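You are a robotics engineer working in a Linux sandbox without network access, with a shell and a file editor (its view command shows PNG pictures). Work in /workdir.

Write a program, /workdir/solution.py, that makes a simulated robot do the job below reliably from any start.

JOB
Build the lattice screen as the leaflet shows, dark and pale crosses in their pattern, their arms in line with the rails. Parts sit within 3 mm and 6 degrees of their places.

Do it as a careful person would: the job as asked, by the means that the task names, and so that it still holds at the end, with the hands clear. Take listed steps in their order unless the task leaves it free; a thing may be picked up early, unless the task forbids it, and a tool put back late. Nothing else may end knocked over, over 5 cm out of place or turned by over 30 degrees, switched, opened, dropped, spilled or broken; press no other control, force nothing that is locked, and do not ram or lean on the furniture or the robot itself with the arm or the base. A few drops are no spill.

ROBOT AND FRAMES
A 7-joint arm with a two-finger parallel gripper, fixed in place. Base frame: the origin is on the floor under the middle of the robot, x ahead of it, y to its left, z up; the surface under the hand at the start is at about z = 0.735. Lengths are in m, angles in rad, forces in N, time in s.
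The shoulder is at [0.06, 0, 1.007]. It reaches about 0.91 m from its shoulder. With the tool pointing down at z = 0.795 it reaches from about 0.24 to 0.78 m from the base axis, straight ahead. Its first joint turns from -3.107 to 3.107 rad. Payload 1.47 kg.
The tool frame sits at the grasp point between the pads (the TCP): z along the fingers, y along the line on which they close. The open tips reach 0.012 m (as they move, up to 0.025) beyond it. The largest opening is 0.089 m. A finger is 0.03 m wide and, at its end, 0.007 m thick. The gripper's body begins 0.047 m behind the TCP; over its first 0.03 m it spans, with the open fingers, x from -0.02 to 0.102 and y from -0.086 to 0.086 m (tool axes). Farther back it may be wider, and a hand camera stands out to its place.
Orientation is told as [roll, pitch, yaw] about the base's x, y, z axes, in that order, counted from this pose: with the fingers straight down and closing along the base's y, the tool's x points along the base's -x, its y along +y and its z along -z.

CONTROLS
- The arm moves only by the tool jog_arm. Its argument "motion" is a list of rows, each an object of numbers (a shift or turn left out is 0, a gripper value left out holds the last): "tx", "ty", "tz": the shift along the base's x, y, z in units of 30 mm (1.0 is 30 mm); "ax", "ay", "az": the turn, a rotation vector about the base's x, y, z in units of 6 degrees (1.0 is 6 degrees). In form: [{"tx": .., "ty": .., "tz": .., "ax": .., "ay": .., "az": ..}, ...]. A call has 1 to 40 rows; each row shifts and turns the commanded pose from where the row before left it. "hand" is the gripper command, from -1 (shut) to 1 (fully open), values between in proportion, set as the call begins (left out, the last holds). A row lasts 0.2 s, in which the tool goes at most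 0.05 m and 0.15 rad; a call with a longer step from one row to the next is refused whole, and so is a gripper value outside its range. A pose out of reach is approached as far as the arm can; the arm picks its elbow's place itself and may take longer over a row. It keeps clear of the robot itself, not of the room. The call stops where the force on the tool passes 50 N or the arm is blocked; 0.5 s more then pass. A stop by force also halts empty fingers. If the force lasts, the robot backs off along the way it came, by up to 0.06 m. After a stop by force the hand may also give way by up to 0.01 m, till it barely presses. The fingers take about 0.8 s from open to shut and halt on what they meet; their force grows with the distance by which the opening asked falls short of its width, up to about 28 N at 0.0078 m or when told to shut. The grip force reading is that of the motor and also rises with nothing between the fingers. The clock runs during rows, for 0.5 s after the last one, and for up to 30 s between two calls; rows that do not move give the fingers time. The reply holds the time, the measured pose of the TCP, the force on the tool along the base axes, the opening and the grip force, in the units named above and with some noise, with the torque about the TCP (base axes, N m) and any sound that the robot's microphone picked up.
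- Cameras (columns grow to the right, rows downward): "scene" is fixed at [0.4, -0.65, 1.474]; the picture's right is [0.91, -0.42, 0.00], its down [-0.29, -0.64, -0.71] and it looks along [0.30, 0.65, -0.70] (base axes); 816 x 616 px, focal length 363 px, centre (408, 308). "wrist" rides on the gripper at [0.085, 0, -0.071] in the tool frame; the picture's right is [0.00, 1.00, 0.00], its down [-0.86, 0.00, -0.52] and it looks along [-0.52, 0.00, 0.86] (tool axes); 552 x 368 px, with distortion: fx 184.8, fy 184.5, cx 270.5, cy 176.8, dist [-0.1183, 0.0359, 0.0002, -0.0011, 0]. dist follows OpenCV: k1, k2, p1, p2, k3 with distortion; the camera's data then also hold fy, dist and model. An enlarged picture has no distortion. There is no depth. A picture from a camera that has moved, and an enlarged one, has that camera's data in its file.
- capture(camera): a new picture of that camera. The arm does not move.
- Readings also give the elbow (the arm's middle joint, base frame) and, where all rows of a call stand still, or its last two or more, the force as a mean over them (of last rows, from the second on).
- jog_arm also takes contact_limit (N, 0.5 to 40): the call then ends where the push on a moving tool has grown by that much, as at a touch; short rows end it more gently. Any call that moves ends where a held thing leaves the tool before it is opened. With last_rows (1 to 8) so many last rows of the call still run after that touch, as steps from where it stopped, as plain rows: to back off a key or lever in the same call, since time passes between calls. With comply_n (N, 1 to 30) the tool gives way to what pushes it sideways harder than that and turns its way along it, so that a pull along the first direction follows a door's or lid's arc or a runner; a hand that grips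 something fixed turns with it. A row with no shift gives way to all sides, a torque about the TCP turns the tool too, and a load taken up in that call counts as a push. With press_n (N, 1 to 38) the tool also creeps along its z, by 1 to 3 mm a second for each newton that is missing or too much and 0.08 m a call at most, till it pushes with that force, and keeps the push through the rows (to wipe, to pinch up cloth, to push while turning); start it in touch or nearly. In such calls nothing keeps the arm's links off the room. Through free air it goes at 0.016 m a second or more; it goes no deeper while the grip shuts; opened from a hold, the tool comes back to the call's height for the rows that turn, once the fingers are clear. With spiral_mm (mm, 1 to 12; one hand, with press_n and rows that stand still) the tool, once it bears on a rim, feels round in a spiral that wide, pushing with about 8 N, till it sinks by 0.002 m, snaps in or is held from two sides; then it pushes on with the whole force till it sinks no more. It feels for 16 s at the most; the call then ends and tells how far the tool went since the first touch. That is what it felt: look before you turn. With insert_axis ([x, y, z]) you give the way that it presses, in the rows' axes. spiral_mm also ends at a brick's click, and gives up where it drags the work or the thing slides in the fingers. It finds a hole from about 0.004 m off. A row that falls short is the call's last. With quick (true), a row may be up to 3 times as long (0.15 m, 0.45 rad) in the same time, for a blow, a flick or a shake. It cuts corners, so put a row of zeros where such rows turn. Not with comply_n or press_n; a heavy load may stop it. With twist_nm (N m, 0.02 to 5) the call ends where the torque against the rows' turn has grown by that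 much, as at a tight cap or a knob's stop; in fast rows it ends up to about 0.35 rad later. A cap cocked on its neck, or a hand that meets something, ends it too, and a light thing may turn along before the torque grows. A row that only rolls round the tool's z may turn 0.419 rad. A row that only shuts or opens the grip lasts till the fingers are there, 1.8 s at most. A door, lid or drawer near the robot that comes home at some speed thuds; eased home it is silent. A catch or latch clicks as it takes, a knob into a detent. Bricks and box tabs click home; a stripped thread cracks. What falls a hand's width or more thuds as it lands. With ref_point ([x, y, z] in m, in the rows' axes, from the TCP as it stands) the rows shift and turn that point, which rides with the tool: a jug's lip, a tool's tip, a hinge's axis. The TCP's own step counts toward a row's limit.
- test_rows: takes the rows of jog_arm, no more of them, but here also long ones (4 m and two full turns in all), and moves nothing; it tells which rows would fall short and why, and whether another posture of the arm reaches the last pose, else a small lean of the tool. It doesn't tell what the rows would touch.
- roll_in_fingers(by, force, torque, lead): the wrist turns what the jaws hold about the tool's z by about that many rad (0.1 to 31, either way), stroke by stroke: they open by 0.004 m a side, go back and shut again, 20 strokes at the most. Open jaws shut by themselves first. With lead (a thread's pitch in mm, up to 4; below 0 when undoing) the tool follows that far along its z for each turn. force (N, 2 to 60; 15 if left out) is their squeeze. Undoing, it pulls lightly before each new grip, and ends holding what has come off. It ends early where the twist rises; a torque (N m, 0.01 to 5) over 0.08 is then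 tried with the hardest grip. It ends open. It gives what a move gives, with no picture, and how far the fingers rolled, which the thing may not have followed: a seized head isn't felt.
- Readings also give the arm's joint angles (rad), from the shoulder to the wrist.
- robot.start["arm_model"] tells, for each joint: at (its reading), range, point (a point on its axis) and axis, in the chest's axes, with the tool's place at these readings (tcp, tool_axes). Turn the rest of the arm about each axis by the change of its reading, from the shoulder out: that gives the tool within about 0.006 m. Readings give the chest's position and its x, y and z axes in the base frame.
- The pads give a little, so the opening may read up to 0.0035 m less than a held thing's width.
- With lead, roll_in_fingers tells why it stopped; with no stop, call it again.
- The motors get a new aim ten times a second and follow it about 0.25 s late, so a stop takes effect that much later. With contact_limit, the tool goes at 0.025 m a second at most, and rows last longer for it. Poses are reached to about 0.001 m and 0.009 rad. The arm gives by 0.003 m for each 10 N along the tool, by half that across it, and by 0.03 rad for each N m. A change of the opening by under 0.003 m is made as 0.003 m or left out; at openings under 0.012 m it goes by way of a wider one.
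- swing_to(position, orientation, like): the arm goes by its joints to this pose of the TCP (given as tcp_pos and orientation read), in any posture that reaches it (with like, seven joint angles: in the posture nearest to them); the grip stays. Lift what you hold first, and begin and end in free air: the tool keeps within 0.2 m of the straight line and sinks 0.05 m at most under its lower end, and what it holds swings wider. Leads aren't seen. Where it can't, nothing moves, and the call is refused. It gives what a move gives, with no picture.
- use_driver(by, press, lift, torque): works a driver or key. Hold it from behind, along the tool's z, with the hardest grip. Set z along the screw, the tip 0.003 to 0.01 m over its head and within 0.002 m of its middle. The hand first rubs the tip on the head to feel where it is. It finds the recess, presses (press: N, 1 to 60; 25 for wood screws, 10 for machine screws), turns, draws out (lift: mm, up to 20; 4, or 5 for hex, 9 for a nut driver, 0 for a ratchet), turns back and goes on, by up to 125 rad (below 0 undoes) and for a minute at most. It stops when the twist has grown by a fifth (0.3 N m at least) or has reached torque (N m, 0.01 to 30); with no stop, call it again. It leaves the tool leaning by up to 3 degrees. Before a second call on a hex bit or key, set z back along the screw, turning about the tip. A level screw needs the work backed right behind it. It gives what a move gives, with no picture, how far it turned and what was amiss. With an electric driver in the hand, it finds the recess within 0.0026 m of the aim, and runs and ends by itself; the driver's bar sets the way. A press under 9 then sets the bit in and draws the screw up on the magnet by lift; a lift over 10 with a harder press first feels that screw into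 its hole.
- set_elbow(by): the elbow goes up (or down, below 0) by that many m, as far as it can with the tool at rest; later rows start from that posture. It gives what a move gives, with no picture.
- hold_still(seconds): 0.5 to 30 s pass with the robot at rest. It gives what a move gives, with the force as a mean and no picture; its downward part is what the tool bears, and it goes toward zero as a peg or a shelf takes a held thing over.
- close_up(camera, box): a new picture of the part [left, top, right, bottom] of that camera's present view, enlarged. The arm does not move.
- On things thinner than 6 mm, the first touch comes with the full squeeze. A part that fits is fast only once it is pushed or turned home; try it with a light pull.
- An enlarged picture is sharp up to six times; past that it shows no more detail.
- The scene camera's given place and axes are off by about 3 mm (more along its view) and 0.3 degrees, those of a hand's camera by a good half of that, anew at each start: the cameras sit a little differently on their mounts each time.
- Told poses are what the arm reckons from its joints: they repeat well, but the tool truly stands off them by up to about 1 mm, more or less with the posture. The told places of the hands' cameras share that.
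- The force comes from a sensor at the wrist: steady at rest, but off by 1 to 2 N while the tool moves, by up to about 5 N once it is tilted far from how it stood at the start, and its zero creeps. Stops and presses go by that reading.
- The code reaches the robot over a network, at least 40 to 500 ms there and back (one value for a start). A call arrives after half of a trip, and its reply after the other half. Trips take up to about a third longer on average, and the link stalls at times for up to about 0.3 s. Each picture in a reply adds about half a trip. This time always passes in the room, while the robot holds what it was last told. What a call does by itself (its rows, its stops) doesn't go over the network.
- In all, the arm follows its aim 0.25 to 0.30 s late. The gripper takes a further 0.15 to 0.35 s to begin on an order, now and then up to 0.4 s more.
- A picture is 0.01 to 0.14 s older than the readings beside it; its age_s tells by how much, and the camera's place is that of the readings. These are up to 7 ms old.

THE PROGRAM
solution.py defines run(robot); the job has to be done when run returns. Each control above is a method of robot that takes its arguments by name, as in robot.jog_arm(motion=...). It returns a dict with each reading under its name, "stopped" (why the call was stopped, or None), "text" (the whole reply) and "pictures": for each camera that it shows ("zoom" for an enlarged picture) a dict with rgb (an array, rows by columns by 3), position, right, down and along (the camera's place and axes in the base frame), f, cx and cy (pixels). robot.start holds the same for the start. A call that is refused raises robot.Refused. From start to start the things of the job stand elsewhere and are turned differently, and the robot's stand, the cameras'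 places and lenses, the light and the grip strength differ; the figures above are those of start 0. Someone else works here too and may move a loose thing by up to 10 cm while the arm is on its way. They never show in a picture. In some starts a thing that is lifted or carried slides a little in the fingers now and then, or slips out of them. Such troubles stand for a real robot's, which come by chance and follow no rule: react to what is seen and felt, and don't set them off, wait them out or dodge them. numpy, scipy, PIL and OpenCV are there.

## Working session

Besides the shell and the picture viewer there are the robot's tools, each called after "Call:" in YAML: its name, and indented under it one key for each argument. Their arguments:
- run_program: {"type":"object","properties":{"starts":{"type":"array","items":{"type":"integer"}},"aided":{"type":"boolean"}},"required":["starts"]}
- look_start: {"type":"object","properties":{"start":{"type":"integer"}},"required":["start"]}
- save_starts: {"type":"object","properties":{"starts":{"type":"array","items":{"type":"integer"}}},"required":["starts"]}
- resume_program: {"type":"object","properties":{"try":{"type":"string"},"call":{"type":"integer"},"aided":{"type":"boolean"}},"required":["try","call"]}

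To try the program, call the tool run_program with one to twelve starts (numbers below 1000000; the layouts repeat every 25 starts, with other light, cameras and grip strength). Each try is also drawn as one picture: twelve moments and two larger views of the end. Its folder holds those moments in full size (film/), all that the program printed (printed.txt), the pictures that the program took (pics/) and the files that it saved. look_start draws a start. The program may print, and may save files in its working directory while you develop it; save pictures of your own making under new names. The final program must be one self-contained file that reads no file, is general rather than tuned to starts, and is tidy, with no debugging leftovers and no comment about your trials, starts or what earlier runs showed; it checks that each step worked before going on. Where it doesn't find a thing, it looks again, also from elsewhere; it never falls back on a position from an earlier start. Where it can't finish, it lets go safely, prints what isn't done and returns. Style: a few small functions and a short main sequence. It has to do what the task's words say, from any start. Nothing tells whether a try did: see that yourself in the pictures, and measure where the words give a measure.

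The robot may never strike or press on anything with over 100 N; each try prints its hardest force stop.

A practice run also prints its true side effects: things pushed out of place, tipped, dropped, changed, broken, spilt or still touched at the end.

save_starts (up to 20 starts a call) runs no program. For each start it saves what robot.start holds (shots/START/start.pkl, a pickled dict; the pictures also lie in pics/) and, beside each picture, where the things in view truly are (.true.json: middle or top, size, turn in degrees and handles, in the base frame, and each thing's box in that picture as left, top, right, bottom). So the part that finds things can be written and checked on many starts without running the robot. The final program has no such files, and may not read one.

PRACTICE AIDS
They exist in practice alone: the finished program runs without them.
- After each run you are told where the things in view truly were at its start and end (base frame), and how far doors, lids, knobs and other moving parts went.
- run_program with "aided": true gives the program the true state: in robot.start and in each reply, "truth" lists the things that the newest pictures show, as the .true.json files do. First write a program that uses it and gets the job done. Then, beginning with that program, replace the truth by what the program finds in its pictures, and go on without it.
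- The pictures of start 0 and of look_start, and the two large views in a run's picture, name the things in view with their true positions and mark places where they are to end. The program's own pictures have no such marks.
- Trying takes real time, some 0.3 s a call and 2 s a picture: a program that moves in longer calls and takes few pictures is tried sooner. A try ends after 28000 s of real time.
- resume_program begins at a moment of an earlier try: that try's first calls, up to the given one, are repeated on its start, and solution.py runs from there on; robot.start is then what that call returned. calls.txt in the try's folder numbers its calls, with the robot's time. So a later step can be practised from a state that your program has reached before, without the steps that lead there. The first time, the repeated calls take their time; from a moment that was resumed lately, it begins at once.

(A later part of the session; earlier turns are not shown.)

```bash
cd /workdir && cat src/c_arm.py src/d_find.py
```

```text
# ---------------------------------------------------------------- arm

class Linkage:
    """The arm's kinematics, with the elbow up, the wrist bent down and as little swivel as may be."""

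    MAST = (-0.115, 0.164)      # the upright pole on the robot's pedestal

    def __init__(self, start):
        model = start["arm_model"]
        chest = frame(start["chest position"], *start["chest axes"])
        self.at, self.range = np.array(model["at"]), np.array(model["range"])
        self.points = apply(chest, model["point"])
        self.axes = unit(np.array(model["axis"]) @ chest[:3, :3].T)
        self.tool = chest @ frame(model["tcp"], *model["tool_axes"])
        self.shoulder = self.points[0]

    def forward(self, angles):
        """Tool poses, and the points and axes of the joints, for rows of joint angles."""
        link, points, axes = pose(np.zeros((len(angles), 3))), [], []
        for point, axis, turn in zip(self.points, self.axes, (angles - self.at).T):
            points.append(link[:, :3, :3] @ point + link[:, :3, 3])
            axes.append(link[:, :3, :3] @ axis)
            link = link @ pose(point, turn[:, None] * axis) @ pose(-point)
        return link @ self.tool, np.stack(points, 1), np.stack(axes, 1)

    def solve(self, tools):
        """Joint angles for tool poses, and whether each lies well within reach."""
        place = tools[:, :3, 3] - 0.2 * tools[:, :3, 2] - self.shoulder
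        azimuth = np.arctan2(place[:, 1], place[:, 0])
        angles = np.tile([0, 0.3, 0, 1.6, 0, 1.3, 0], (len(tools), 1))
        angles[:, 0] = azimuth
        angles[:, 6] = azimuth - np.arctan2(tools[:, 1, 0] + tools[:, 0, 1], tools[:, 0, 0] - tools[:, 1, 1])
        ease = np.array([0, 0, 2e-5, 0, 4e-6, 0, 0])
        for _ in range(14):
            reached, points, axes = self.forward(angles)
            turn = Rotation.from_matrix(tools[:, :3, :3] @ reached[:, :3, :3].transpose(0, 2, 1))
            error = np.c_[tools[:, :3, 3] - reached[:, :3, 3], 0.3 * turn.as_rotvec()]
            slopes = np.dstack([np.cross(axes, reached[:, None, :3, 3] - points), 0.3 * axes])
            step = np.linalg.solve(slopes @ slopes.transpose(0, 2, 1) + np.diag(ease + 1e-5),
                                   slopes @ error[..., None] - (ease * angles)[..., None])[..., 0]
            angles += step / np.maximum(1, abs(step).max(axis=1, keepdims=True) / 0.5)
            angles[:, 3] = np.maximum(angles[:, 3], 0.45)
        angles[:, 6] = (angles[:, 6] + np.pi) % (2 * np.pi) - np.pi
        within = (angles > self.range[:, 0] + 0.06) & (angles < self.range[:, 1] - 0.06)
        within[:, [2, 4]] &= abs(angles[:, [2, 4]]) < (0.7, 2)
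        within[:, 5] &= angles[:, 5] > 0.1
        links = np.linspace(points[:, [0, 3]], points[:, [3, 5]], 20)
        clear = (np.linalg.norm(links[..., :2] - self.MAST, axis=-1) > (0.138, 0.125)).all(axis=(0, 2))
        return angles, within.all(axis=1) & clear & (np.linalg.norm(error, axis=1) < MM)


def portions(poses, most):
    return np.array_split(np.array(poses), -(-len(poses) // most))


class Mishap(Exception):
    """Something is not as it was thought to be; the robot has to look again."""


class Arm:
    """Moves the robot and takes pictures with its hand camera."""

    def __init__(self, robot):
        self.robot, self.linkage = robot, Linkage(robot.start)
        self.read(robot.start)
        self.aim = self.tool

    def read(self, reply):
        self.reply, self.gap = reply, reply["finger_gap"]
        turn = Rotation.from_euler("xyz", reply["orientation"]).as_rotvec()
        self.tool = pose(reply["tcp_pos"], turn) @ DOWN
        note("   ", reply["clock"], reply["tcp_pos"], reply["orientation"], "F", reply["force"], "gap", self.gap, "j", reply["joint angles"][2], reply["joint angles"][6], reply["stopped"])

    def follow(self, poses, **options):
        """Goes through the poses, one to a row; tells whether nothing stopped the arm."""
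        poses = [step for a, b in zip([self.aim, *poses], poses) for step in between(a, b, 48 * MM, 0.145)]
        for chunk in portions(poses, 40):
            steps = [difference(a, b) for a, b in zip([self.aim, *chunk], chunk)]
            rows = [dict(zip(("tx", "ty", "tz", "ax", "ay", "az"),
                             np.r_[shift / 0.03, turn / (6 * DEG)].tolist())) for shift, turn in steps]
            self.read(self.robot.jog_arm(motion=rows, **options))
            if self.reply["stopped"]:
                self.aim = self.tool
                return False
            self.aim = chunk[-1]
        return True

    def glide(self, target, pace=20 * MM, rest=1, **options):
        """Goes straight to the target by pace metres a row; tells whether nothing stopped it."""
        return self.follow(between(self.aim, target, pace, 0.1) + [target] * rest, **options)

    def reached(self, target):
        return near(self.tool, target, 2 * MM, 1.2 * DEG)

    def move(self, target, **options):
        """Goes straight to the target through free air, and makes sure that it is there."""
        for _ in range(3):
            if not self.glide(target, **options):
                break
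            if self.reached(target):
                return
            self.aim = self.tool
        raise Mishap(f"the arm did not reach its aim: {self.reply['stopped']}")

    def swing(self, target):
        """Goes by the joints to the target, in the posture that the plans count on."""
        turn = Rotation.from_matrix((target @ inverse(DOWN))[:3, :3])
        with suppress(self.robot.Refused):
            self.read(self.robot.swing_to(position=target[:3, 3].tolist(), orientation=turn.as_euler("xyz").tolist(),
                                          like=self.linkage.solve(target[None])[0][0].tolist()))
            self.aim = target if self.reached(target) else self.tool
            note("swung", (np.concatenate(difference(target, self.tool)) * 1000).round(1))

    def straighten(self, is_free):
        """Undoes the swivel that the elbow takes on in long moves, if the hand's way is free."""
        now = np.array(self.reply["joint angles"])
        (plain,), (possible,) = self.linkage.solve(self.aim[None])
        beside_mast = max(now[0], plain[0]) > 1.6
        if possible and abs(now - plain).max() > (0.1 if beside_mast else 0.4):
            way = self.linkage.forward(np.linspace(now, plain, 30))[0]
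            note("swivel", (now - plain).round(2), plain.round(2), round(np.ptp(way[:, :3, 3], axis=0).max(), 3), is_free(way))
            if is_free(way):
                self.swing(self.aim)

    def grip(self, gap):
        hand = float(np.clip(gap / 0.0444 - 1, -1, 1))
        self.follow([self.aim], hand=hand)

    def picture(self, box):
        return View.taken(self.robot.close_up(camera="wrist", box=box)["pictures"]["zoom"], self.gap)

    def picture_of(self, points):
        """An enlarged picture that shows as many of the points as it can."""
        local = apply(inverse(self.tool @ WRIST_CAMERA), points)
        flat = local[:, :2] / np.maximum(local[:, 2:], 0.02)
        flat /= np.maximum(1, np.linalg.norm(flat, axis=1, keepdims=True) / 1.5)
        square = (flat ** 2).sum(axis=1, keepdims=True)
        pixels = (270.5, 176.8) + 184.7 * flat * (1 - 0.118 * square + 0.036 * square ** 2)
        size = np.array([552, 368])
        half = size / 2 * np.clip(((np.ptp(pixels, axis=0) + 12) / size).max(), 0.17, 0.85)
        middle = np.clip((pixels.min(axis=0) + pixels.max(axis=0)) / 2, half + 1, size - half - 1)
        return self.picture(np.r_[middle - half, middle + half].tolist())


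# ---------------------------------------------------------------- finding things

TABLE, MAT = 0.735, 0.744
LYING = pose(turn=90 * DEG * X)


def attitudes(step, tilts=(0,), spins=(0,), span=360):
    """Poses spun about their own z axis, tilted, and then turned about the vertical; in degrees."""
    return np.array([pose(turn=turn * Z) @ pose(turn=tilt * X) @ pose(turn=spin * Z)
                     for turn, tilt, spin in grid(range(0, span, step), tilts, spins) * DEG])


# How things may rest on a flat top, or lean on something: kind, height of the middle in mm, and poses.
RESTS = [("cross", 34, attitudes(22, span=180)), ("cross", 10, attitudes(10, [90], span=180)),
         ("finial", 22, attitudes(360)), ("finial", 10, attitudes(15, [90])),
         ("crest", 24, attitudes(6, span=180)), ("crest", 7, attitudes(8, [90])),
         ("rail", 9, attitudes(3, span=180)), ("rail", 13, attitudes(3, [90], span=180)),
         ("foot", 25, attitudes(3, span=180))]
LEANS = [("cross", 17, attitudes(12, (70, 88), (-35, 0, 35))), ("cross", 28, attitudes(20, (22, 45), (0, 60, 120))),
         ("finial", 16, attitudes(15, (35, 65, 115))), ("crest", 16, attitudes(10, (30, 65, 115, 180))),
         ("rail", 15, attitudes(3, [30]))]
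GUESSES = {"cross": 60, "finial": 30, "crest": 25, "rail": 30, "foot": 8}
SURE = {"cross": 0.26, "finial": 0.34, "crest": 0.5, "rail": 0.58, "foot": 0.25}


def scan(view, rests, wanted):
    """Slides sketches of resting things over one picture; gives (rating, kind, pose) of the best."""
    block, border = 48, 160
    view = view.plumb(MAT + 0.02, MM)
    answers = np.pad(view.answers(2), ((0, 0), (border, border + block), (border, border + block)))
    height, width = np.array(answers.shape[1:]) // 2
    phases = answers[:, :2 * height, :2 * width].reshape(8, height, 2, width, 2).transpose(2, 4, 0, 1, 3)
    windows = np.lib.stride_tricks.sliding_window_view(phases.copy(), (block // 2,) * 2, axis=(3, 4))
    eye, found = view.camera[:3, 3], []
    corners = [(x, y) for x, y in grid(*(np.arange(0, size, block) for size in view.free.shape[::-1]))
               if view.free[y:y + block, x:x + block].max() > 1]
    for kind, lift, leans in rests:
        depth = eye[2] - MAT - lift * MM
        for corner in corners:
            middle = apply(view.camera, np.r_[(np.add(corner, block / 2) - view.centre) / view.f, 1] * depth)
            if not wanted(middle):
                continue
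            pixels, directions = sketched(view, SHAPES[kind], nudged(leans, middle))
            x, y = np.clip(pixels - block // 2 + border, 0,
                           (2 * width - block - 1, 2 * height - block - 1)).transpose(2, 0, 1)
            ratings = windows[y % 2, x % 2, directions, y // 2, x // 2].sum(axis=1, dtype=np.int16)
            k, row, column = np.unravel_index(ratings.argmax(), ratings.shape)
            shift = np.array([2 * column - block / 2, block / 2 - 2 * row, 0]) * depth / view.f
            found.append((ratings.max() / 100 / Shape.SAMPLES, kind, nudged(leans[k], middle + shift), eye))
    return found


@dataclass(eq=False)
class Thing:
    kind: str
    pose: np.ndarray
    support: float = 1.0
    dark: bool = False
    moves: int = 0

    @property
    def shape(self):
        return SHAPES[self.kind]

    @property
    def place(self):
        return self.pose[:3, 3]

    @property
    def points(self):
        return apply(self.pose, self.shape.points)

    @property
    def sureness(self):
        """Above 1 where the pictures bear the thing out."""
        return self.support / SURE[self.kind]

    def overlaps(self, other):
        if np.linalg.norm(self.place - other.place) > self.shape.size + other.shape.size:
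            return False
        inside = other.shape.contains(apply(inverse(other.pose) @ self.pose, self.shape.filling))
        return inside.sum() > 0.12 * min(len(self.shape.filling), len(other.shape.filling))

    def tone(self, views):
        """How bright the thing's middle looks."""
        points = apply(self.pose, lattice(-4 * MM * np.ones(3), 4 * MM * np.ones(3), 2 * MM))
        return np.median([np.median(sample(view.rgb, view.project(points))[:, 1])
                          for view in best_views(views, self.kind, self.pose)])


def best_views(views, kind, where, count=5):
    """The views that show most of the thing, and largest."""
    points = apply(where, SHAPES[kind].skin[::5])
    shares = [view.sees(points).mean() for view in views]
    order = np.argsort([-share ** 2 * view.scale(where[:3, 3]) for share, view in zip(shares, views)])
    return [views[i] for i in order if shares[i] > 0.5][:count]


def settle(kind, where, views):
    """Fits a thing to the pictures; a row of holes may at first be matched one hole off."""
    slides = (0, -50, 50) if kind in ("rail", "foot") else (0,)
    return max((Thing(kind, *match(kind, where @ pose(slide * MM * X), views)) for slide in slides),
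               key=lambda thing: thing.support)


def confirm(kind, where, eye, views):
    """Follows up a guess from one picture in all those that show the place."""
    shape, views = SHAPES[kind], best_views(views, kind, where)
    if not views:
        return Thing(kind, where, 0)
    sight = (where[:3, 3] - eye) / (where[2, 3] - eye[2])
    poses = nudged(where, np.outer(np.arange(-12, 40, 2) * MM, sight))
    where = poses[rate(shape, poses, views, 2 * MM).argmax()]
    thing = settle(kind, climb(shape, where, views, 3 * MM, 7 * MM / shape.size)[0], views)
    if kind in ("cross", "finial") and 0.75 < thing.sureness < 1.3:
        # Its middle may be right while it leans some other way.
        poses = pose(thing.place, Rotation.random(2000, random_state=0).as_rotvec())
        tumbled = settle(kind, poses[rate(shape, poses, views, 2 * MM).argmax()], views)
        return tumbled if tumbled.support > thing.support + 0.02 else thing
    return thing


def search(views, kinds, wanted, known=(), rests=RESTS):
    """The things of these kinds that the pictures show at wanted places besides the known ones, surest first."""
    rests = [rest for rest in rests if rest[0] in kinds]
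    guesses = sorted((guess for view in views for guess in scan(view, rests, wanted)), key=lambda g: -g[0])
    tried, candidates, found = {kind: [] for kind in kinds}, [], []
    for _, kind, where, eye in guesses:
        if len(tried[kind]) == GUESSES[kind] or any(map(Thing(kind, where).overlaps, known)):
            continue
        if not any(np.linalg.norm(other[:2, 3] - where[:2, 3]) < 12 * MM
                   and (abs((other[:3, :3] * where[:3, :3]).sum(axis=0))[[0, 2]] > 0.9).all()
                   for other in tried[kind]):
            tried[kind].append(where)
            candidates.append(confirm(kind, where, eye, views))
    for thing in sorted(candidates, key=lambda thing: -thing.sureness):
        if thing.sureness > 1 and not any(map(thing.overlaps, [*known, *found])):
            found.append(thing)
    return found


def locate_held(thing, tool, view, firm):
    """Fits a held thing to the picture; it may have slid down between the pads, and turned there."""
    turn = (0.7, 3, 0.7) if firm and thing.kind in ("rail", "crest") else 3
    reaches = (3, 2, 1.5, 1, 0.7, 0.7) if firm else (6, 5, 4, 3, 2, 1.5, 1, 0.7, 0.7)
    stayed = match(thing.kind, thing.pose, [view], 0.6, turn, tool, reaches)
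    across = tool[:3, 1]
    trials = grid(np.arange(-4, 21, 4) * MM, np.arange(-15, 16, 5) * DEG)
    slides = nudged(thing.pose, trials[:, :1] * (across * across[2] - Z), trials[:, 1:] * across)
    slid, _ = max((fit(thing.shape, where, [view], (1, 1, 3), turn, tool, reaches) for where in slides),
                  key=lambda result: result[1])
    slid = match(thing.kind, slid, [view], (2, 1, 2), turn, tool, reaches)
    note("held", thing.kind, *[(round(s, 2), (tool[:3, :3].T @ difference(thing.pose, w)[0] / MM).round(1), (tool[:3, :3].T @ difference(thing.pose, w)[1] / DEG).round(1)) for w, s in (stayed, slid)], "SLID" * int(slid[1] > stayed[1] + 0.05))
    return slid if slid[1] > stayed[1] + 0.05 else stayed
```

```bash
cd /workdir && cat src/e_plan.py src/z_dev.py
```

```text
# ---------------------------------------------------------------- planning

APPROACH, RETREAT, HOVER = 55 * MM, 45 * MM, 26 * MM


class Relief:
    """The height of all that stands on the table, swollen by a range of safety margins."""

    CELL, CORNER, CELLS = 2 * MM, -0.5, 800
    MARGINS = np.array([0, 2, 4, 8, 14, 22]) * MM
    LINK = 70 * MM

    def __init__(self, things, table):
        height = np.full((self.CELLS, self.CELLS), table, np.float32)
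        for thing in things:
            points = thing.points
            np.maximum.at(height, self.cells(points), points[:, 2].astype(np.float32))
        layers = []
        for wider, margin in zip(np.diff(np.r_[self.MARGINS, self.LINK]), np.r_[self.MARGINS[1:], self.LINK]):
            width = 2 * round(wider / self.CELL) + 1
            height = cv2.dilate(height, cv2.getStructuringElement(cv2.MORPH_ELLIPSE, (width, width)))
            layers.append(height + np.float32(0.75 * margin))
        self.layers, self.for_links = np.dstack(layers[:-1]), layers[-1]

    def cells(self, points):
        cells = np.clip((points[..., :2] - self.CORNER) / self.CELL, 0, self.CELLS - 1).astype(int)
        return cells[..., 0], cells[..., 1]

    def margin(self, points):
        """For each set of points, the widest of the margins that it keeps."""
        kept = (points[..., 2:] > self.layers[self.cells(points)]).all(axis=-2)
        return self.MARGINS[kept.sum(axis=-1)]

    def margin_at(self, poses, points):
        return self.margin(points @ poses[..., :3, :3].swapaxes(-1, -2) + poses[..., None, :3, 3])

    def admits(self, linkage, tools, wrist=2.7):
        """Joint angles for the tool poses, and whether the arm gets there with its links clear."""
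        angles, reached = linkage.solve(tools)
        joints = linkage.forward(angles)[1]
        ends = np.stack([joints[:, 6], backed(tools, 0.26)[:, :3, 3], joints[:, 5], joints[:, 3]], axis=1)
        points = np.linspace(ends[:, :-1], ends[:, 1:], 12)
        clear = (points[..., 2] > self.for_links[self.cells(points)]).all(axis=(0, 2))
        return angles, reached & clear & (abs(angles[:, 6]) < wrist)


@dataclass
class Grasp:
    """A way to hold a part: the tool's pose in the part's frame before and after the fingers shut."""
    tool: np.ndarray
    hold: np.ndarray
    width: float
    opening: float
    cost: float
    firm: bool
    rolled: bool


def grasp(kind, width, touch, turn, lean, pitch, roll, depth, aside):
    """The fingers close on the point touch, depth from their tips and aside of their middle.

    With lean they take a part that lies on its side. With roll they come at a slant to
    its faces, to reach farther, and the part tips as they shut. In mm and degrees.
    """
    tip = fingertip(width * MM) / MM
    base = pose(np.array(touch) * MM, turn * DEG * Z) @ pose(turn=lean * DEG * X) @ pose(turn=pitch * DEG * Y)
    tool, hold = (base @ pose(turn=angle * DEG * X) @ DOWN @ pose((aside * MM, 0, (depth - tip) * MM))
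                  for angle in (roll, 0))
    x, y, z = apply(inverse(tool), SHAPES[kind].points).T / MM
    gripped, passed = y[(abs(x) < 15.5) & (z < tip + 0.5)], y[(abs(x) < 17) & (z < tip + 2)]
    if ((z < -43) & (x > -65)).any() or (not roll and np.ptp(gripped) > width + 0.3):
        return None
    middle = (gripped.min() + gripped.max()) / 2 if roll else 0
    opening = 2 * np.ceil(abs(passed - middle).max() + 6)
    central = not (touch[0] or aside or (kind == "cross" and turn % 180 + touch[2]))
    firm = central and not (lean or roll) and abs(pitch) <= 30 and depth >= 3
    cost = (abs(pitch) + 3 * abs(roll) + abs(touch[0]) / 3 + abs(aside) - 3 * depth + opening / 2) / 30
    return Grasp(tool @ pose(middle * MM * Y), hold, width * MM, opening * MM, cost + (not firm), firm, bool(roll))


@functools.cache
def grasps(kind):
    """All the ways to hold a part of this kind."""
    middle, sides, around, none, lying = [(0, 0, 0)], (0, 180), range(0, 360, 15), [0], (-90, 90)
    pitches, steep = range(-45, 46, 15), range(-90, 91, 15)
    corners = [(9, 0), (4, 0), (6, 9), (6, -9), (4, 10), (4, -10), (3, 11.5), (3, -11.5)]
    # width, then the choices of touch, turn, lean, pitch, roll and (depth, aside)
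    options = {
        "cross": [(20.3, middle, sides, none, pitches, none, [(9, 0)]),
                  (48, middle, (90, 270), none, steep, none, corners[:6]),
                  (68, middle, around, lying, none, none, [(4, 0)]),
                  (16, [(0, 0, 24.5)], around, none, steep, none, corners)],
        "finial": [(20, [(0, 0, 5.6)], around, none, steep, none, corners)],
        "rail": [(26, [(x, 0, 0) for x in (0, -40, 40, -75, 75)], sides, none, pitches, (0, -8, 8, -15, 15, -20, 20),
                  [(5, 0), (3, 0), (0, 0), (0, 8), (0, -8), (-2, 8), (-2, -8), (-4, 0)]),
                 (18, [(x, 0, 0) for x in (0, -50, 50)], sides, lying, (0, -15, 15), (0, -15, 15), [(-5, 0)])],
        "crest": [(14, [(0, 0, 0), (-22, 0, -2), (22, 0, -2)], sides, none, pitches, range(-30, 31, 10),
                   [(12, 0), (7, 0)]),
                  (14, middle, sides, none, pitches, none, [(-11, 0)]),
                  (40, [(0, 0, 4)], sides, lying, pitches, none, [(4, 0), (0, 0), (-3, 0)])],
    }[kind]
    found = (grasp(kind, width, *choice[:-1], *choice[-1])
             for width, *choices in options for choice in itertools.product(*choices))
    return sorted(filter(None, found), key=lambda way: way.cost)


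def retakes(kind, rest):
    """The best two ways to take a part that rests like this on a flat top, and to set it upright."""
    floor = apply(rest, SHAPES[kind].skin)[:, 2].min()
    way = next(way for way in grasps(kind) if max(way.hold[2, 2], (rest @ way.tool)[2, 2]) < -0.7
               and apply(rest @ way.tool, hand_points(way.opening))[:, 2].min() > floor + 3.5 * MM)
    return [(way.tool @ pose(turn=turn * Z), way.opening) for turn in (0, np.pi)]


def alike(kind, where):
    """The poses in which the part looks the same, as far as its grasps don't cover them."""
    return [where, where @ pose(turn=np.pi * X)] if kind in ("cross", "rail") else [where]


def strain(tools, angles):
    """How awkward these tool poses are."""
    wrung = np.maximum(abs(angles[:, [4, 6]]) - (1.2, 2), 0).sum(axis=1)
    return slant(tools) + 2 * wrung + np.maximum(0.9 - angles[:, 3], 0) + np.maximum(0.4 - angles[:, 5], 0)


def crowding(margin):
    return np.interp(margin / MM, (2, 4, 8, 14), (1.2, 0.6, 0.2, 0))


def points_down(top_rows):
    """Whether a tool points down enough for its height, by the third rows of its poses."""
    return top_rows[..., 2] < np.where(top_rows[..., 3] < TABLE + 0.24, -0.45, 0.1)


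def workable(linkage, relief, tools, back):
    """The strain of each tool pose; infinite if the arm can't take it or back off from it."""
    steep = np.flatnonzero(points_down(tools[:, 2]))
    costs = np.full(len(tools), np.inf)
    if len(steep):
        angles, admitted = relief.admits(linkage, tools[steep])
        admitted &= relief.admits(linkage, backed(tools[steep], back))[1]
        costs[steep[admitted]] = strain(tools[steep], angles)[admitted]
    return costs


def leeway(relief, tool, opening):
    """The margin that the open hand keeps on its way to and from this pose."""
    way = np.array([backed(tool, back * MM) for back in (0, 6, 12, 20, 30, 42)])
    return relief.margin_at(way, hand_points(opening)).min()


def pickups(linkage, relief, thing, firm, goals=None):
    """Yields the ways to take the thing that might serve the goals: cost, margin, its pose and the grasp."""
    ends = np.array([where[2] for _, where in goals]) if goals else None
    options = [(where, way) for way in grasps(thing.kind) for where in alike(thing.kind, thing.pose)
               if (way.firm or not firm) and (not goals or points_down(ends @ way.hold).any())]
    tools = np.reshape([where @ way.tool for where, way in options], (-1, 4, 4))
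    possible = np.flatnonzero((relief.margin_at(tools, hand_points(0.03)[::12]) > 0) | firm)
    costs = workable(linkage, relief, tools[possible], APPROACH) + [options[i][1].cost for i in possible]
    for cost, i in sorted(zip(costs, possible)):
        margin = cost < np.inf and leeway(relief, tools[i], options[i][1].opening)
        if margin:
            yield cost, margin, *options[i]


def delivery(linkage, relief, goals, tool_in_part, opening):
    """The best of the (cost, pose) goals for a part that is held like this, or None."""
    tools = np.array([where for _, where in goals]) @ tool_in_part
    costs = workable(linkage, relief, tools, RETREAT) + [cost for cost, _ in goals]
    best = None
    for i in np.argsort(costs):
        if costs[i] == np.inf or (best and costs[i] > best[0]):
            break
        margin, above = leeway(relief, tools[i], opening), nudged(tools[i], HOVER * Z)
        if margin > 0 and relief.admits(linkage, above[None])[1][0]:
            best = min(best or (np.inf,), (costs[i] + crowding(margin), goals[i][1]), key=lambda goal: goal[0])
    return best


def sweep(linkage, ends, corners, pace, turning):
    """Tool poses through the corners (x, y, z, share of the turn) between two sets of joint angles."""
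    swing = abs(ends[1] - ends[0]) @ (0.5, 0.3, 0.3, 0.3, 0.5, 0.5, 1)
    steps = []
    for a, b in zip(corners, corners[1:]):
        count = int(np.ceil(max(np.linalg.norm(b[:3] - a[:3]) / pace, (b[3] - a[3]) * swing / turning)))
        steps += [*np.linspace(a, b, count + 1)[1:], b]
    steps = np.array(steps)
    tools = linkage.forward(ends[0] + steps[:, 3:] * (ends[1] - ends[0]))[0]
    tools[:, :3, 3] = steps[:, :3]
    return tools


def ways_between(start, goal, detours, cruise):
    """Lists of corners from one place to another: short and low ones first, yet above cruise if they can be."""
    ways = {}
    for rise, lift, drop, detour in itertools.product((0, 15, 30, 50, 80, 120, 170, 230, 300), (0, 50, 500),
                                                      (0, 30, 500), [None, *itertools.product(detours, (0.5, 0, 1))]):
        height = min(start[2], goal[2]) + rise * MM
        first, last = (p + np.clip(height - p[2], 0, up * MM) * Z for p, up in ((start, lift), (goal, drop)))
        middle = [(*first, 0), *([(*detour[0][:2], height, detour[1])] if detour else []), (*last, 1)]
        corners = np.array([(*start, 0), *middle, (*goal, 1)])
        corners = corners[np.r_[True, np.abs(np.diff(corners, axis=0)).max(axis=1) > 1e-7]]
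        length = np.linalg.norm(np.diff(corners[:, :3], axis=0), axis=1).sum()
        low = min(corner[2] for corner in middle) < cruise and np.linalg.norm((goal - start)[:2]) > 0.02
        ways[corners.tobytes()] = (length + 0.5 * corners[:, 2].max() + 0.01 * len(corners) + 0.5 * low, corners)
    return [corners for _, corners in sorted(ways.values(), key=lambda way: way[0])]


def route(linkage, relief, start, goal, body, detours, cruise):
    """Rows of tool poses that take the body's points clear of everything to the goal, or None."""
    ends = linkage.solve(np.array([start, goal]))[0]
    margins = relief.margin_at(np.array([start, goal]), body)
    ways = ways_between(start[:3, 3], goal[:3, 3], detours, cruise)
    for wish, corners in itertools.product((22 * MM, 8 * MM), ways):
        tools = sweep(linkage, ends, corners, 8 * MM, 0.06)
        needs = [wish]
        for end, margin in zip((start, goal), margins):
            aside = np.linalg.norm(tools[:, :2, 3] - end[:2, 3], axis=1)
            turned = np.linalg.norm(tools[:, :3, :3] - end[:3, :3], axis=(1, 2))
            needs.append(margin + 0.3 * aside + 0.02 * turned)
        need = functools.reduce(np.minimum, needs)
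        need = Relief.MARGINS[np.searchsorted(Relief.MARGINS, need + 1e-6) - 1]
        if all((relief.margin_at(tools[::skip], body) >= need[::skip]).all() for skip in (8, 1)):
            angles, admitted = relief.admits(linkage, tools, wrist=3)
            away = np.linalg.norm(tools[:, :3, 3] - start[:3, 3], axis=1) > 0.03
            if admitted[away].all() and (abs(np.diff(angles[:, 6])) < 1).all():
                return [*sweep(linkage, ends, corners, 30 * MM, 0.13)[:-1], goal]
    return None


_LOG = None
_N = [0]
def note(*a):
    global _LOG
    import time
    if _LOG is None: _LOG = open('log.txt', 'w')
    with np.printoptions(suppress=True, linewidth=250):
        print(f"{time.process_time():.0f}", *(str(x).replace('\n', ' ').replace('np.float64','').replace('array','') for x in a), file=_LOG, flush=True)
def show(view, shape, where):
    _N[0] += 1
    im = np.clip(255 * (view.rgb / 255) ** 0.65, 0, 255).astype(np.uint8)
    e = shape.outline((inverse(where) @ view.camera)[:3, 3]); P = apply(where, e[:, :3])
    for p, ok in zip(view.project(P), view.sees(P)):
        if abs(p).max() < 5000: cv2.circle(im, tuple(np.round(p * 16).astype(int)), 9, (0, 255, 0) if ok else (255, 0, 0), -1, cv2.LINE_AA, 4)
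    cv2.imwrite(f'fit{_N[0]:03d}.jpg', im[..., ::-1])
    return f'fit{_N[0]:03d}'
def dump(b):
    import pickle
    _N[0] += 1
    pickle.dump([(t.kind, t.pose, t.dark) for t in [b.foot] + b.loose], open(f'lay{_N[0]:03d}.pkl', 'wb'))
    return f'lay{_N[0]:03d}'
_TODO = [("crest", 35, 3), ("rail", 62, 22)]
def experiment(b):
    import os, resource
    if os.getcwd().endswith("start10") and _TODO:
        while _TODO:
            kind, roll, drop = _TODO.pop(0)
            th = min((x for x in b.loose if x.kind == kind), key=b.distance_from_screen)
            goals = [(c, nudged(w, drop * MM * Z)) for c, w in b.free_places(th, b.mat_places(kind, pose(turn=roll * DEG * X))) if b.distance_from_screen(Thing(kind, w)) > 0.1]
            while not b.pick(th, *b.plan(th, goals, False)[1:]): pass
            g = b.deliver(goals); b.travel(nudged(g @ inverse(b.in_hand), HOVER * Z)); b.arm.glide(g @ inverse(b.in_hand), 3 * MM, contact_limit=4); b.let_go(g)
        raise Mishap("experiment")
    return f"{os.getcwd()} {resource.getrusage(0).ru_maxrss // 1000} MB"
```

```bash
cd /workdir && sed -n 1,320p src/f_build.py
```

```text
# ---------------------------------------------------------------- the job

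PATTERN = ("dark pale pale dark", "pale dark dark pale", "dark pale pale dark")
# The fixed furnishings of the work mat, as they stand round the screen's foot.
FURNISHINGS = [("mat", pose((0, 0.0625, -0.025))),
               ("leaflet", pose((0, 0.14, -0.025), 60 * DEG * X) @ pose(0.15 * Y)),
               ("long rack", pose((0.255, 0.075, -0.019))),
               *(("rack", pose((x, y, -0.019))) for x in (-0.24, 0.24) for y in (-0.085, -0.15))]
SEAT = {"cross": 26 * MM, "finial": 14 * MM, "crest": 16 * MM, "rail": 61 * MM}


@dataclass(eq=False)
class Slot:
    """A place in the screen, along the rail of the slot below, and the part that is in it."""
    kind: str
    below: "Slot" = None
    along: float = 0.0
    dark: bool = False
    part: Thing = None

    def __str__(self):
        return f"{'dark ' * self.dark}{self.kind}"

    @property
    def pose(self):
        rail = self.below.part.pose
        return levelled(rail, rail[:3, 0]) @ pose((self.along, 0, 9 * MM + SEAT[self.kind]))

    def takes(self, thing):
        return (thing.kind, thing.dark) == (self.kind, self.dark)

    def rests_on(self, other):
        """Whether the part in this slot has to come off before the one in the other can."""
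        if not self.below:
            return False
        beneath = self.kind == "rail" and other.kind == "cross" and other.below is self.below
        return beneath or other is self.below or self.below.rests_on(other)

    def suits(self, thing, distance, angle):
        """Whether the thing stands in this slot to within that distance and angle."""
        turns = itertools.product(alike(self.kind, thing.pose), turns_of(self.kind, self.pose))
        if self.kind == "finial":
            lean = np.arccos(min(thing.pose[:3, 2] @ self.pose[:3, 2], 1))
        else:
            lean = min(np.linalg.norm(difference(one, other)[1]) for one, other in turns)
        note("MISFIT", str(self), round(np.linalg.norm(thing.place - self.pose[:3, 3]) * 1000, 1), round(lean / DEG, 1), thing.place.round(4))
        return np.linalg.norm(thing.place - self.pose[:3, 3]) < distance and lean < angle


def leaflet_steps(foot):
    rail, slots = Slot("foot", part=foot), []
    for tier in PATTERN:
        slots += [Slot("cross", rail, x * MM, tone == "dark") for x, tone in zip(HOLES["rail"], tier.split())]
        rail = Slot("rail", rail)
        slots.append(rail)
    return slots + [Slot("crest", rail), Slot("finial", rail, -75 * MM), Slot("finial", rail, 75 * MM)]


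def levelled(where, along):
    """The upright pose at this place whose x axis keeps its line and points the given way."""
    x = unit(where[:3, 0] * (1, 1, 0))
    x *= np.sign(x @ along)
    return frame(where[:3, 3], x, np.cross(Z, x), Z)


def turns_of(kind, where, step=180):
    """The pose turned about its own z axis in all the ways that are as good."""
    return [where @ pose(turn=angle * DEG * Z) for angle in range(0, 360, 15 if kind == "finial" else step)]


class Builder:
    def __init__(self, robot):
        self.arm = Arm(robot)
        self.linkage = self.arm.linkage
        self.foot, self.fixed, self.loose, self.slots = None, [], [], []
        self.held, self.in_hand, self.grasp = None, None, None
        self.table, self.pale_tone = TABLE + 0.1, None

    # ---- what is where

    @property
    def placed(self):
        return [slot.part for slot in self.slots if slot.part]

    @property
    def mat(self):
        return self.fixed[1]

    def things(self, without=None):
        return [thing for thing in self.fixed + self.loose + self.placed if thing is not without]

    def relief(self, without=None, finished=False):
        return Relief(self.things(without) + (self.finished_screen() if finished else []), self.table)

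    def finished_screen(self):
        slots = leaflet_steps(self.foot)
        for slot in slots:
            slot.part = Thing(slot.kind, slot.pose)
        return [slot.part for slot in slots]

    def missing(self):
        """The open slots for which no part has been found."""
        spare, lacking = list(self.loose), []
        for slot in self.slots:
            part = slot.part or next(filter(slot.takes, spare), None)
            if not part:
                lacking.append(slot)
            elif part in spare:
                spare.remove(part)
        return lacking

    def in_range(self, point):
        """Whether a loose part could be at this point."""
        if self.foot:
            x, y, _ = apply(inverse(self.foot.pose), point)
            if y < -0.25 or (abs(x) < 0.19 and y > 0.17):
                return False
        return 0.2 < np.linalg.norm((point - self.linkage.shoulder)[:2]) < 0.95

    # ---- getting about

    def travel(self, goal, relief=None):
        """Takes the hand, with what it holds, clear of everything to the goal."""
        arm, relief = self.arm, relief or self.relief()
        body = hand_points(round(arm.gap / (2 * MM)) * 2 * MM)
        if self.held:
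            body = np.vstack([body, apply(self.in_hand, self.held.shape.skin)])
        detours = apply(self.foot.pose, [(x, y, 0) for x in (-0.24, 0, 0.24) for y in (-0.14, 0)]) if self.foot else []
        for _ in range(3):
            rows = route(self.linkage, relief, arm.aim, goal, body, detours, 0 if self.held else TABLE + 0.125)
            if rows is None:
                raise Mishap("there is no free way")
            for chunk in portions(rows, 16):
                if not arm.follow(chunk) and "robot's body" not in arm.reply["stopped"]:
                    raise Mishap(f"the arm was stopped: {arm.reply['stopped']}")
                on_course = near(arm.tool, chunk[-1], 10 * MM, 4 * DEG)
                arm.aim = arm.aim if on_course else arm.tool
                arm.straighten(lambda tools: relief.margin_at(tools, body).min() >= 8 * MM)
                if not on_course:
                    note("OFF COURSE")
                    break
            else:
                return arm.move(goal, rest=0)
        raise Mishap("the arm is held up on its way")

    def view_from(self, tools, relief):
        """Goes to the first of these tool poses that is in free air; tells whether there was one."""
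        tools = np.array(tools)
        free = relief.admits(self.linkage, tools)[1] & (relief.margin_at(tools, hand_points(0.09)) > 0.02)
        if free.any():
            self.travel(tools[free.argmax()], relief)
        return free.any()

    def polar(self, azimuth, radius, height, twist, lean=0):
        """A tool pose round the shoulder; without twist the camera looks toward the robot."""
        place = self.linkage.shoulder * (1, 1, 0) + (radius * np.cos(azimuth), radius * np.sin(azimuth), height)
        return pose(place, (azimuth - np.pi - twist) * Z) @ DOWN @ pose(turn=lean * Y)

    def get_ready(self):
        """Takes up a plain posture, high above the table."""
        x, y, _ = self.arm.tool[:3, 3] - self.linkage.shoulder
        self.arm.move(nudged(self.arm.tool, max(1.08 - self.arm.tool[2, 3], 0) * Z))
        self.arm.swing(self.polar(np.arctan2(y, x), 0.45, 1.08, -90 * DEG))

    def tour(self, round_):
        """Pictures of the whole table within reach; each round takes them from other places."""
        radius, twists = ((0.53, (-90, 90)), (0.45, (-135, 135)), (0.6, (-30, 30)))[round_ % 3]
        self.arm.grip(0.089)
        relief, views = self.relief(), []
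        for twist, azimuths in zip(twists, (range(100, 0, -16), range(0, 101, 16))):
            for azimuth in azimuths:
                tools = [self.polar(azimuth * DEG, radius - inward, height, twist * DEG)
                         for inward in (0, 0.06, 0.12) for height in (1.02, 1.06, 1.1)]
                if self.view_from(tools, relief):
                    views += [self.arm.picture(box) for box in ([15, 25, 292, 210], [250, 25, 527, 210])]
        return views

    def look_at(self, points, sights):
        """Pictures of the points, one for each (twist, lean) in degrees that the arm can take."""
        relief, middle, views = self.relief(), (points.min(axis=0) + points.max(axis=0)) / 2, []
        x, y, _ = middle - self.linkage.shoulder
        for twist, lean in sights:
            tool = self.polar(np.arctan2(y, x), 0, 0, twist * DEG, lean * DEG)
            camera = tool @ WRIST_CAMERA
            if self.view_from([nudged(tool, middle - camera[:3, 3] - distance * camera[:3, 2])
                               for distance in (0.22, 0.26, 0.3, 0.34, 0.38)], relief):
                views.append(self.arm.picture_of(points))
        return views

    # ---- looking for things

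    def find_foot(self, views):
        """Finds the screen's foot, and by looks at it from all sides how the camera sits."""
        found = search(views, {"foot"}, self.in_range)
        note("feet", [(thing.place.round(3), round(thing.support, 2)) for thing in found])
        if not found:
            raise Mishap("the screen's foot is not to be seen")
        self.set_foot(found[0].pose)
        self.table += 0.1
        looks = self.look_at(self.foot.points, [(90, 0), (90, -30), (45, 25), (0, 0), (0, -20), (-45, 25),
                                                (-90, -30), (-90, 0)])
        where = calibrate([(SHAPES["foot"], self.foot.pose, looks)])[0]
        where = calibrate([(SHAPES["foot"], settle("foot", where, looks).pose, looks)])[0]
        self.set_foot(where)
        racks = [thing for thing in self.fixed if thing.kind.endswith("rack")]
        poses = calibrate([(SHAPES["rail"], self.foot.pose, looks + best_views(views, "rail", where))]
                          + [(rack.shape, rack.pose, best_views(views, rack.kind, rack.pose)) for rack in racks])
        self.set_foot(poses[0])
        note("foot", self.foot.pose.round(4), "mount", (np.concatenate(difference(np.eye(4), View.mount)) * 1000).round(2), fit(SHAPES["rail"], poses[0], looks)[1], [(p[:3, 3] - r.place).round(4) for p, r in zip(poses[1:], racks)])
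        if fit(SHAPES["rail"], poses[0], looks)[1] < SURE["rail"]:
            self.foot, self.fixed, self.table, View.mount = None, [], TABLE + 0.1, np.eye(4)
            raise Mishap("the screen's foot is not where it seemed to be")
        self.slots = leaflet_steps(self.foot)
        return looks

    def set_foot(self, where):
        self.foot = Thing("foot", levelled(where, np.cross(where[:3, 3] - self.linkage.shoulder, Z)))
        self.fixed = [self.foot] + [Thing(kind, self.foot.pose @ place) for kind, place in FURNISHINGS]
        self.table = self.foot.place[2] - 34 * MM

    def take_stock(self, views):
        """Checks the known parts against these pictures, and looks for the missing ones in them."""
        for thing in list(self.loose):
            shown = best_views(views, thing.kind, thing.pose)
            if shown and not self.refine(thing, shown, 3, 5):
                self.loose.remove(thing)
        for rests in (RESTS, RESTS + LEANS):
            kinds = {slot.kind for slot in self.missing()}
            found = search(views, kinds, self.in_range, self.things(without=self.mat), rests) if kinds else []
            tones = {thing: thing.tone(views) for thing in found if thing.kind == "cross"}
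            self.pale_tone = self.pale_tone or max(tones.values(), default=None)
            for thing in found:
                thing.dark = thing in tones and bool(tones[thing] < 0.52 * self.pale_tone)
                note("found", len(rests), thing.kind, thing.dark, thing.place.round(4), round(thing.support, 2), round(slant(thing.pose) / DEG), round(tones.get(thing, 0)))
                if any(slot.takes(thing) for slot in self.missing()):
                    self.loose.append(thing)
        self.ground()

    def ground(self):
        """Sets the parts that rest on the table or the mat to just that height."""
        for thing, level in itertools.product(self.loose, (self.table, self.mat.place[2])):
            sunk = level - thing.points[:, 2].min()
            if -1.5 * MM < sunk < 3 * MM:
                thing.pose = nudged(thing.pose, sunk * Z)

    def inspect(self):
        """Looks over the parts that were built in last, and opens the slots that are amiss."""
        latest = [slot for slot in self.slots if slot.part][-5:]
        if not latest:
            return
        views = self.look_at(np.vstack([slot.part.points for slot in latest]), [(140, -20), (-140, -20)])
        for slot in reversed(latest if views else []):
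            thing, borne = slot.part, [other for other in self.slots if other.part and other.rests_on(slot)]
            seen = self.refine(thing, views, 1, 3)
            note("INSPECT", len(borne), seen)
            if (seen and not slot.suits(thing, 2.7 * MM, 5 * DEG)) or not (seen or borne):
                for opened in [slot, *borne]:
                    self.loose.append(opened.part)
                    opened.part = None

    def survey(self):
        """Finds out anew where everything is."""
        if not self.foot:
            self.get_ready()
        self.inspect()
        views = []
        for round_ in range(3):
            views += self.tour(round_)
            if not self.slots:
                views += self.find_foot(views)
            self.take_stock(views)
            note("missing", [str(slot) for slot in self.missing()])
            if not self.missing():
                break
        note(dump(self))

    def refine(self, thing, views, shift, turn):
        """Corrects a thing's pose from close pictures; tells whether they show it there."""
        others = [other for other in self.loose + self.placed + [self.held] if other and other is not thing
                  and np.linalg.norm(other.place - thing.place) < other.shape.size + 0.12]
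        views = [view.behind(others) for view in views]
        kind = "rail" if thing is self.foot else thing.kind
        shape = SHAPES[kind]
        where, thing.support = match(kind, thing.pose, views, shift, turn)
        if thing.sureness < 1.4:
            rough, _ = climb(shape, thing.pose, views, 5 * MM, 8 * MM / shape.size)
            other, support = match(kind, rough, views, shift, turn)
            if support > thing.support + 0.05:
                where, thing.support = other, support
        note("refine", thing.kind, round(thing.support, 2), (difference(thing.pose, where)[0] / MM).round(1), (difference(thing.pose, where)[1] / DEG).round(1), show(views[-1], shape, where))
        if thing.sureness > 1:
            thing.pose = where
        return thing.sureness > 1

    @property
    def holding(self):
        return bool(self.held) and self.arm.gap > 4 * MM

    def look_at_held(self, also=()):
        """Measures how the part lies in the fingers; gives the picture."""
        tool, thing = self.arm.tool, self.held
        if not self.holding:
            raise Mishap(f"the {thing.kind} is not in the fingers")
        thing.pose = tool @ self.in_hand
        view = self.arm.picture_of(np.vstack([thing.points, *also]))
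        where, thing.support = locate_held(thing, tool, view, self.grasp.firm)
        note(show(view, thing.shape, where))
        if thing.sureness > 0.7:
            thing.pose, self.in_hand = where, inverse(tool) @ where
        elif abs(self.arm.gap - self.grasp.width) > 3 * MM:
            raise Mishap(f"the {thing.kind} lies badly in the fingers")
        return view

    # ---- handling parts

    def pick(self, thing, where, way):
        """Takes the thing, unless a close look shows that this needs a new plan; tells which."""
        note("PICK", thing.kind, thing.dark, where[:3, 3].round(4), "firm", way.firm, "rolled", way.rolled, "cost", round(way.cost, 2), round(way.width, 4), way.opening, "slant", round(slant(where @ way.tool) / DEG))
```

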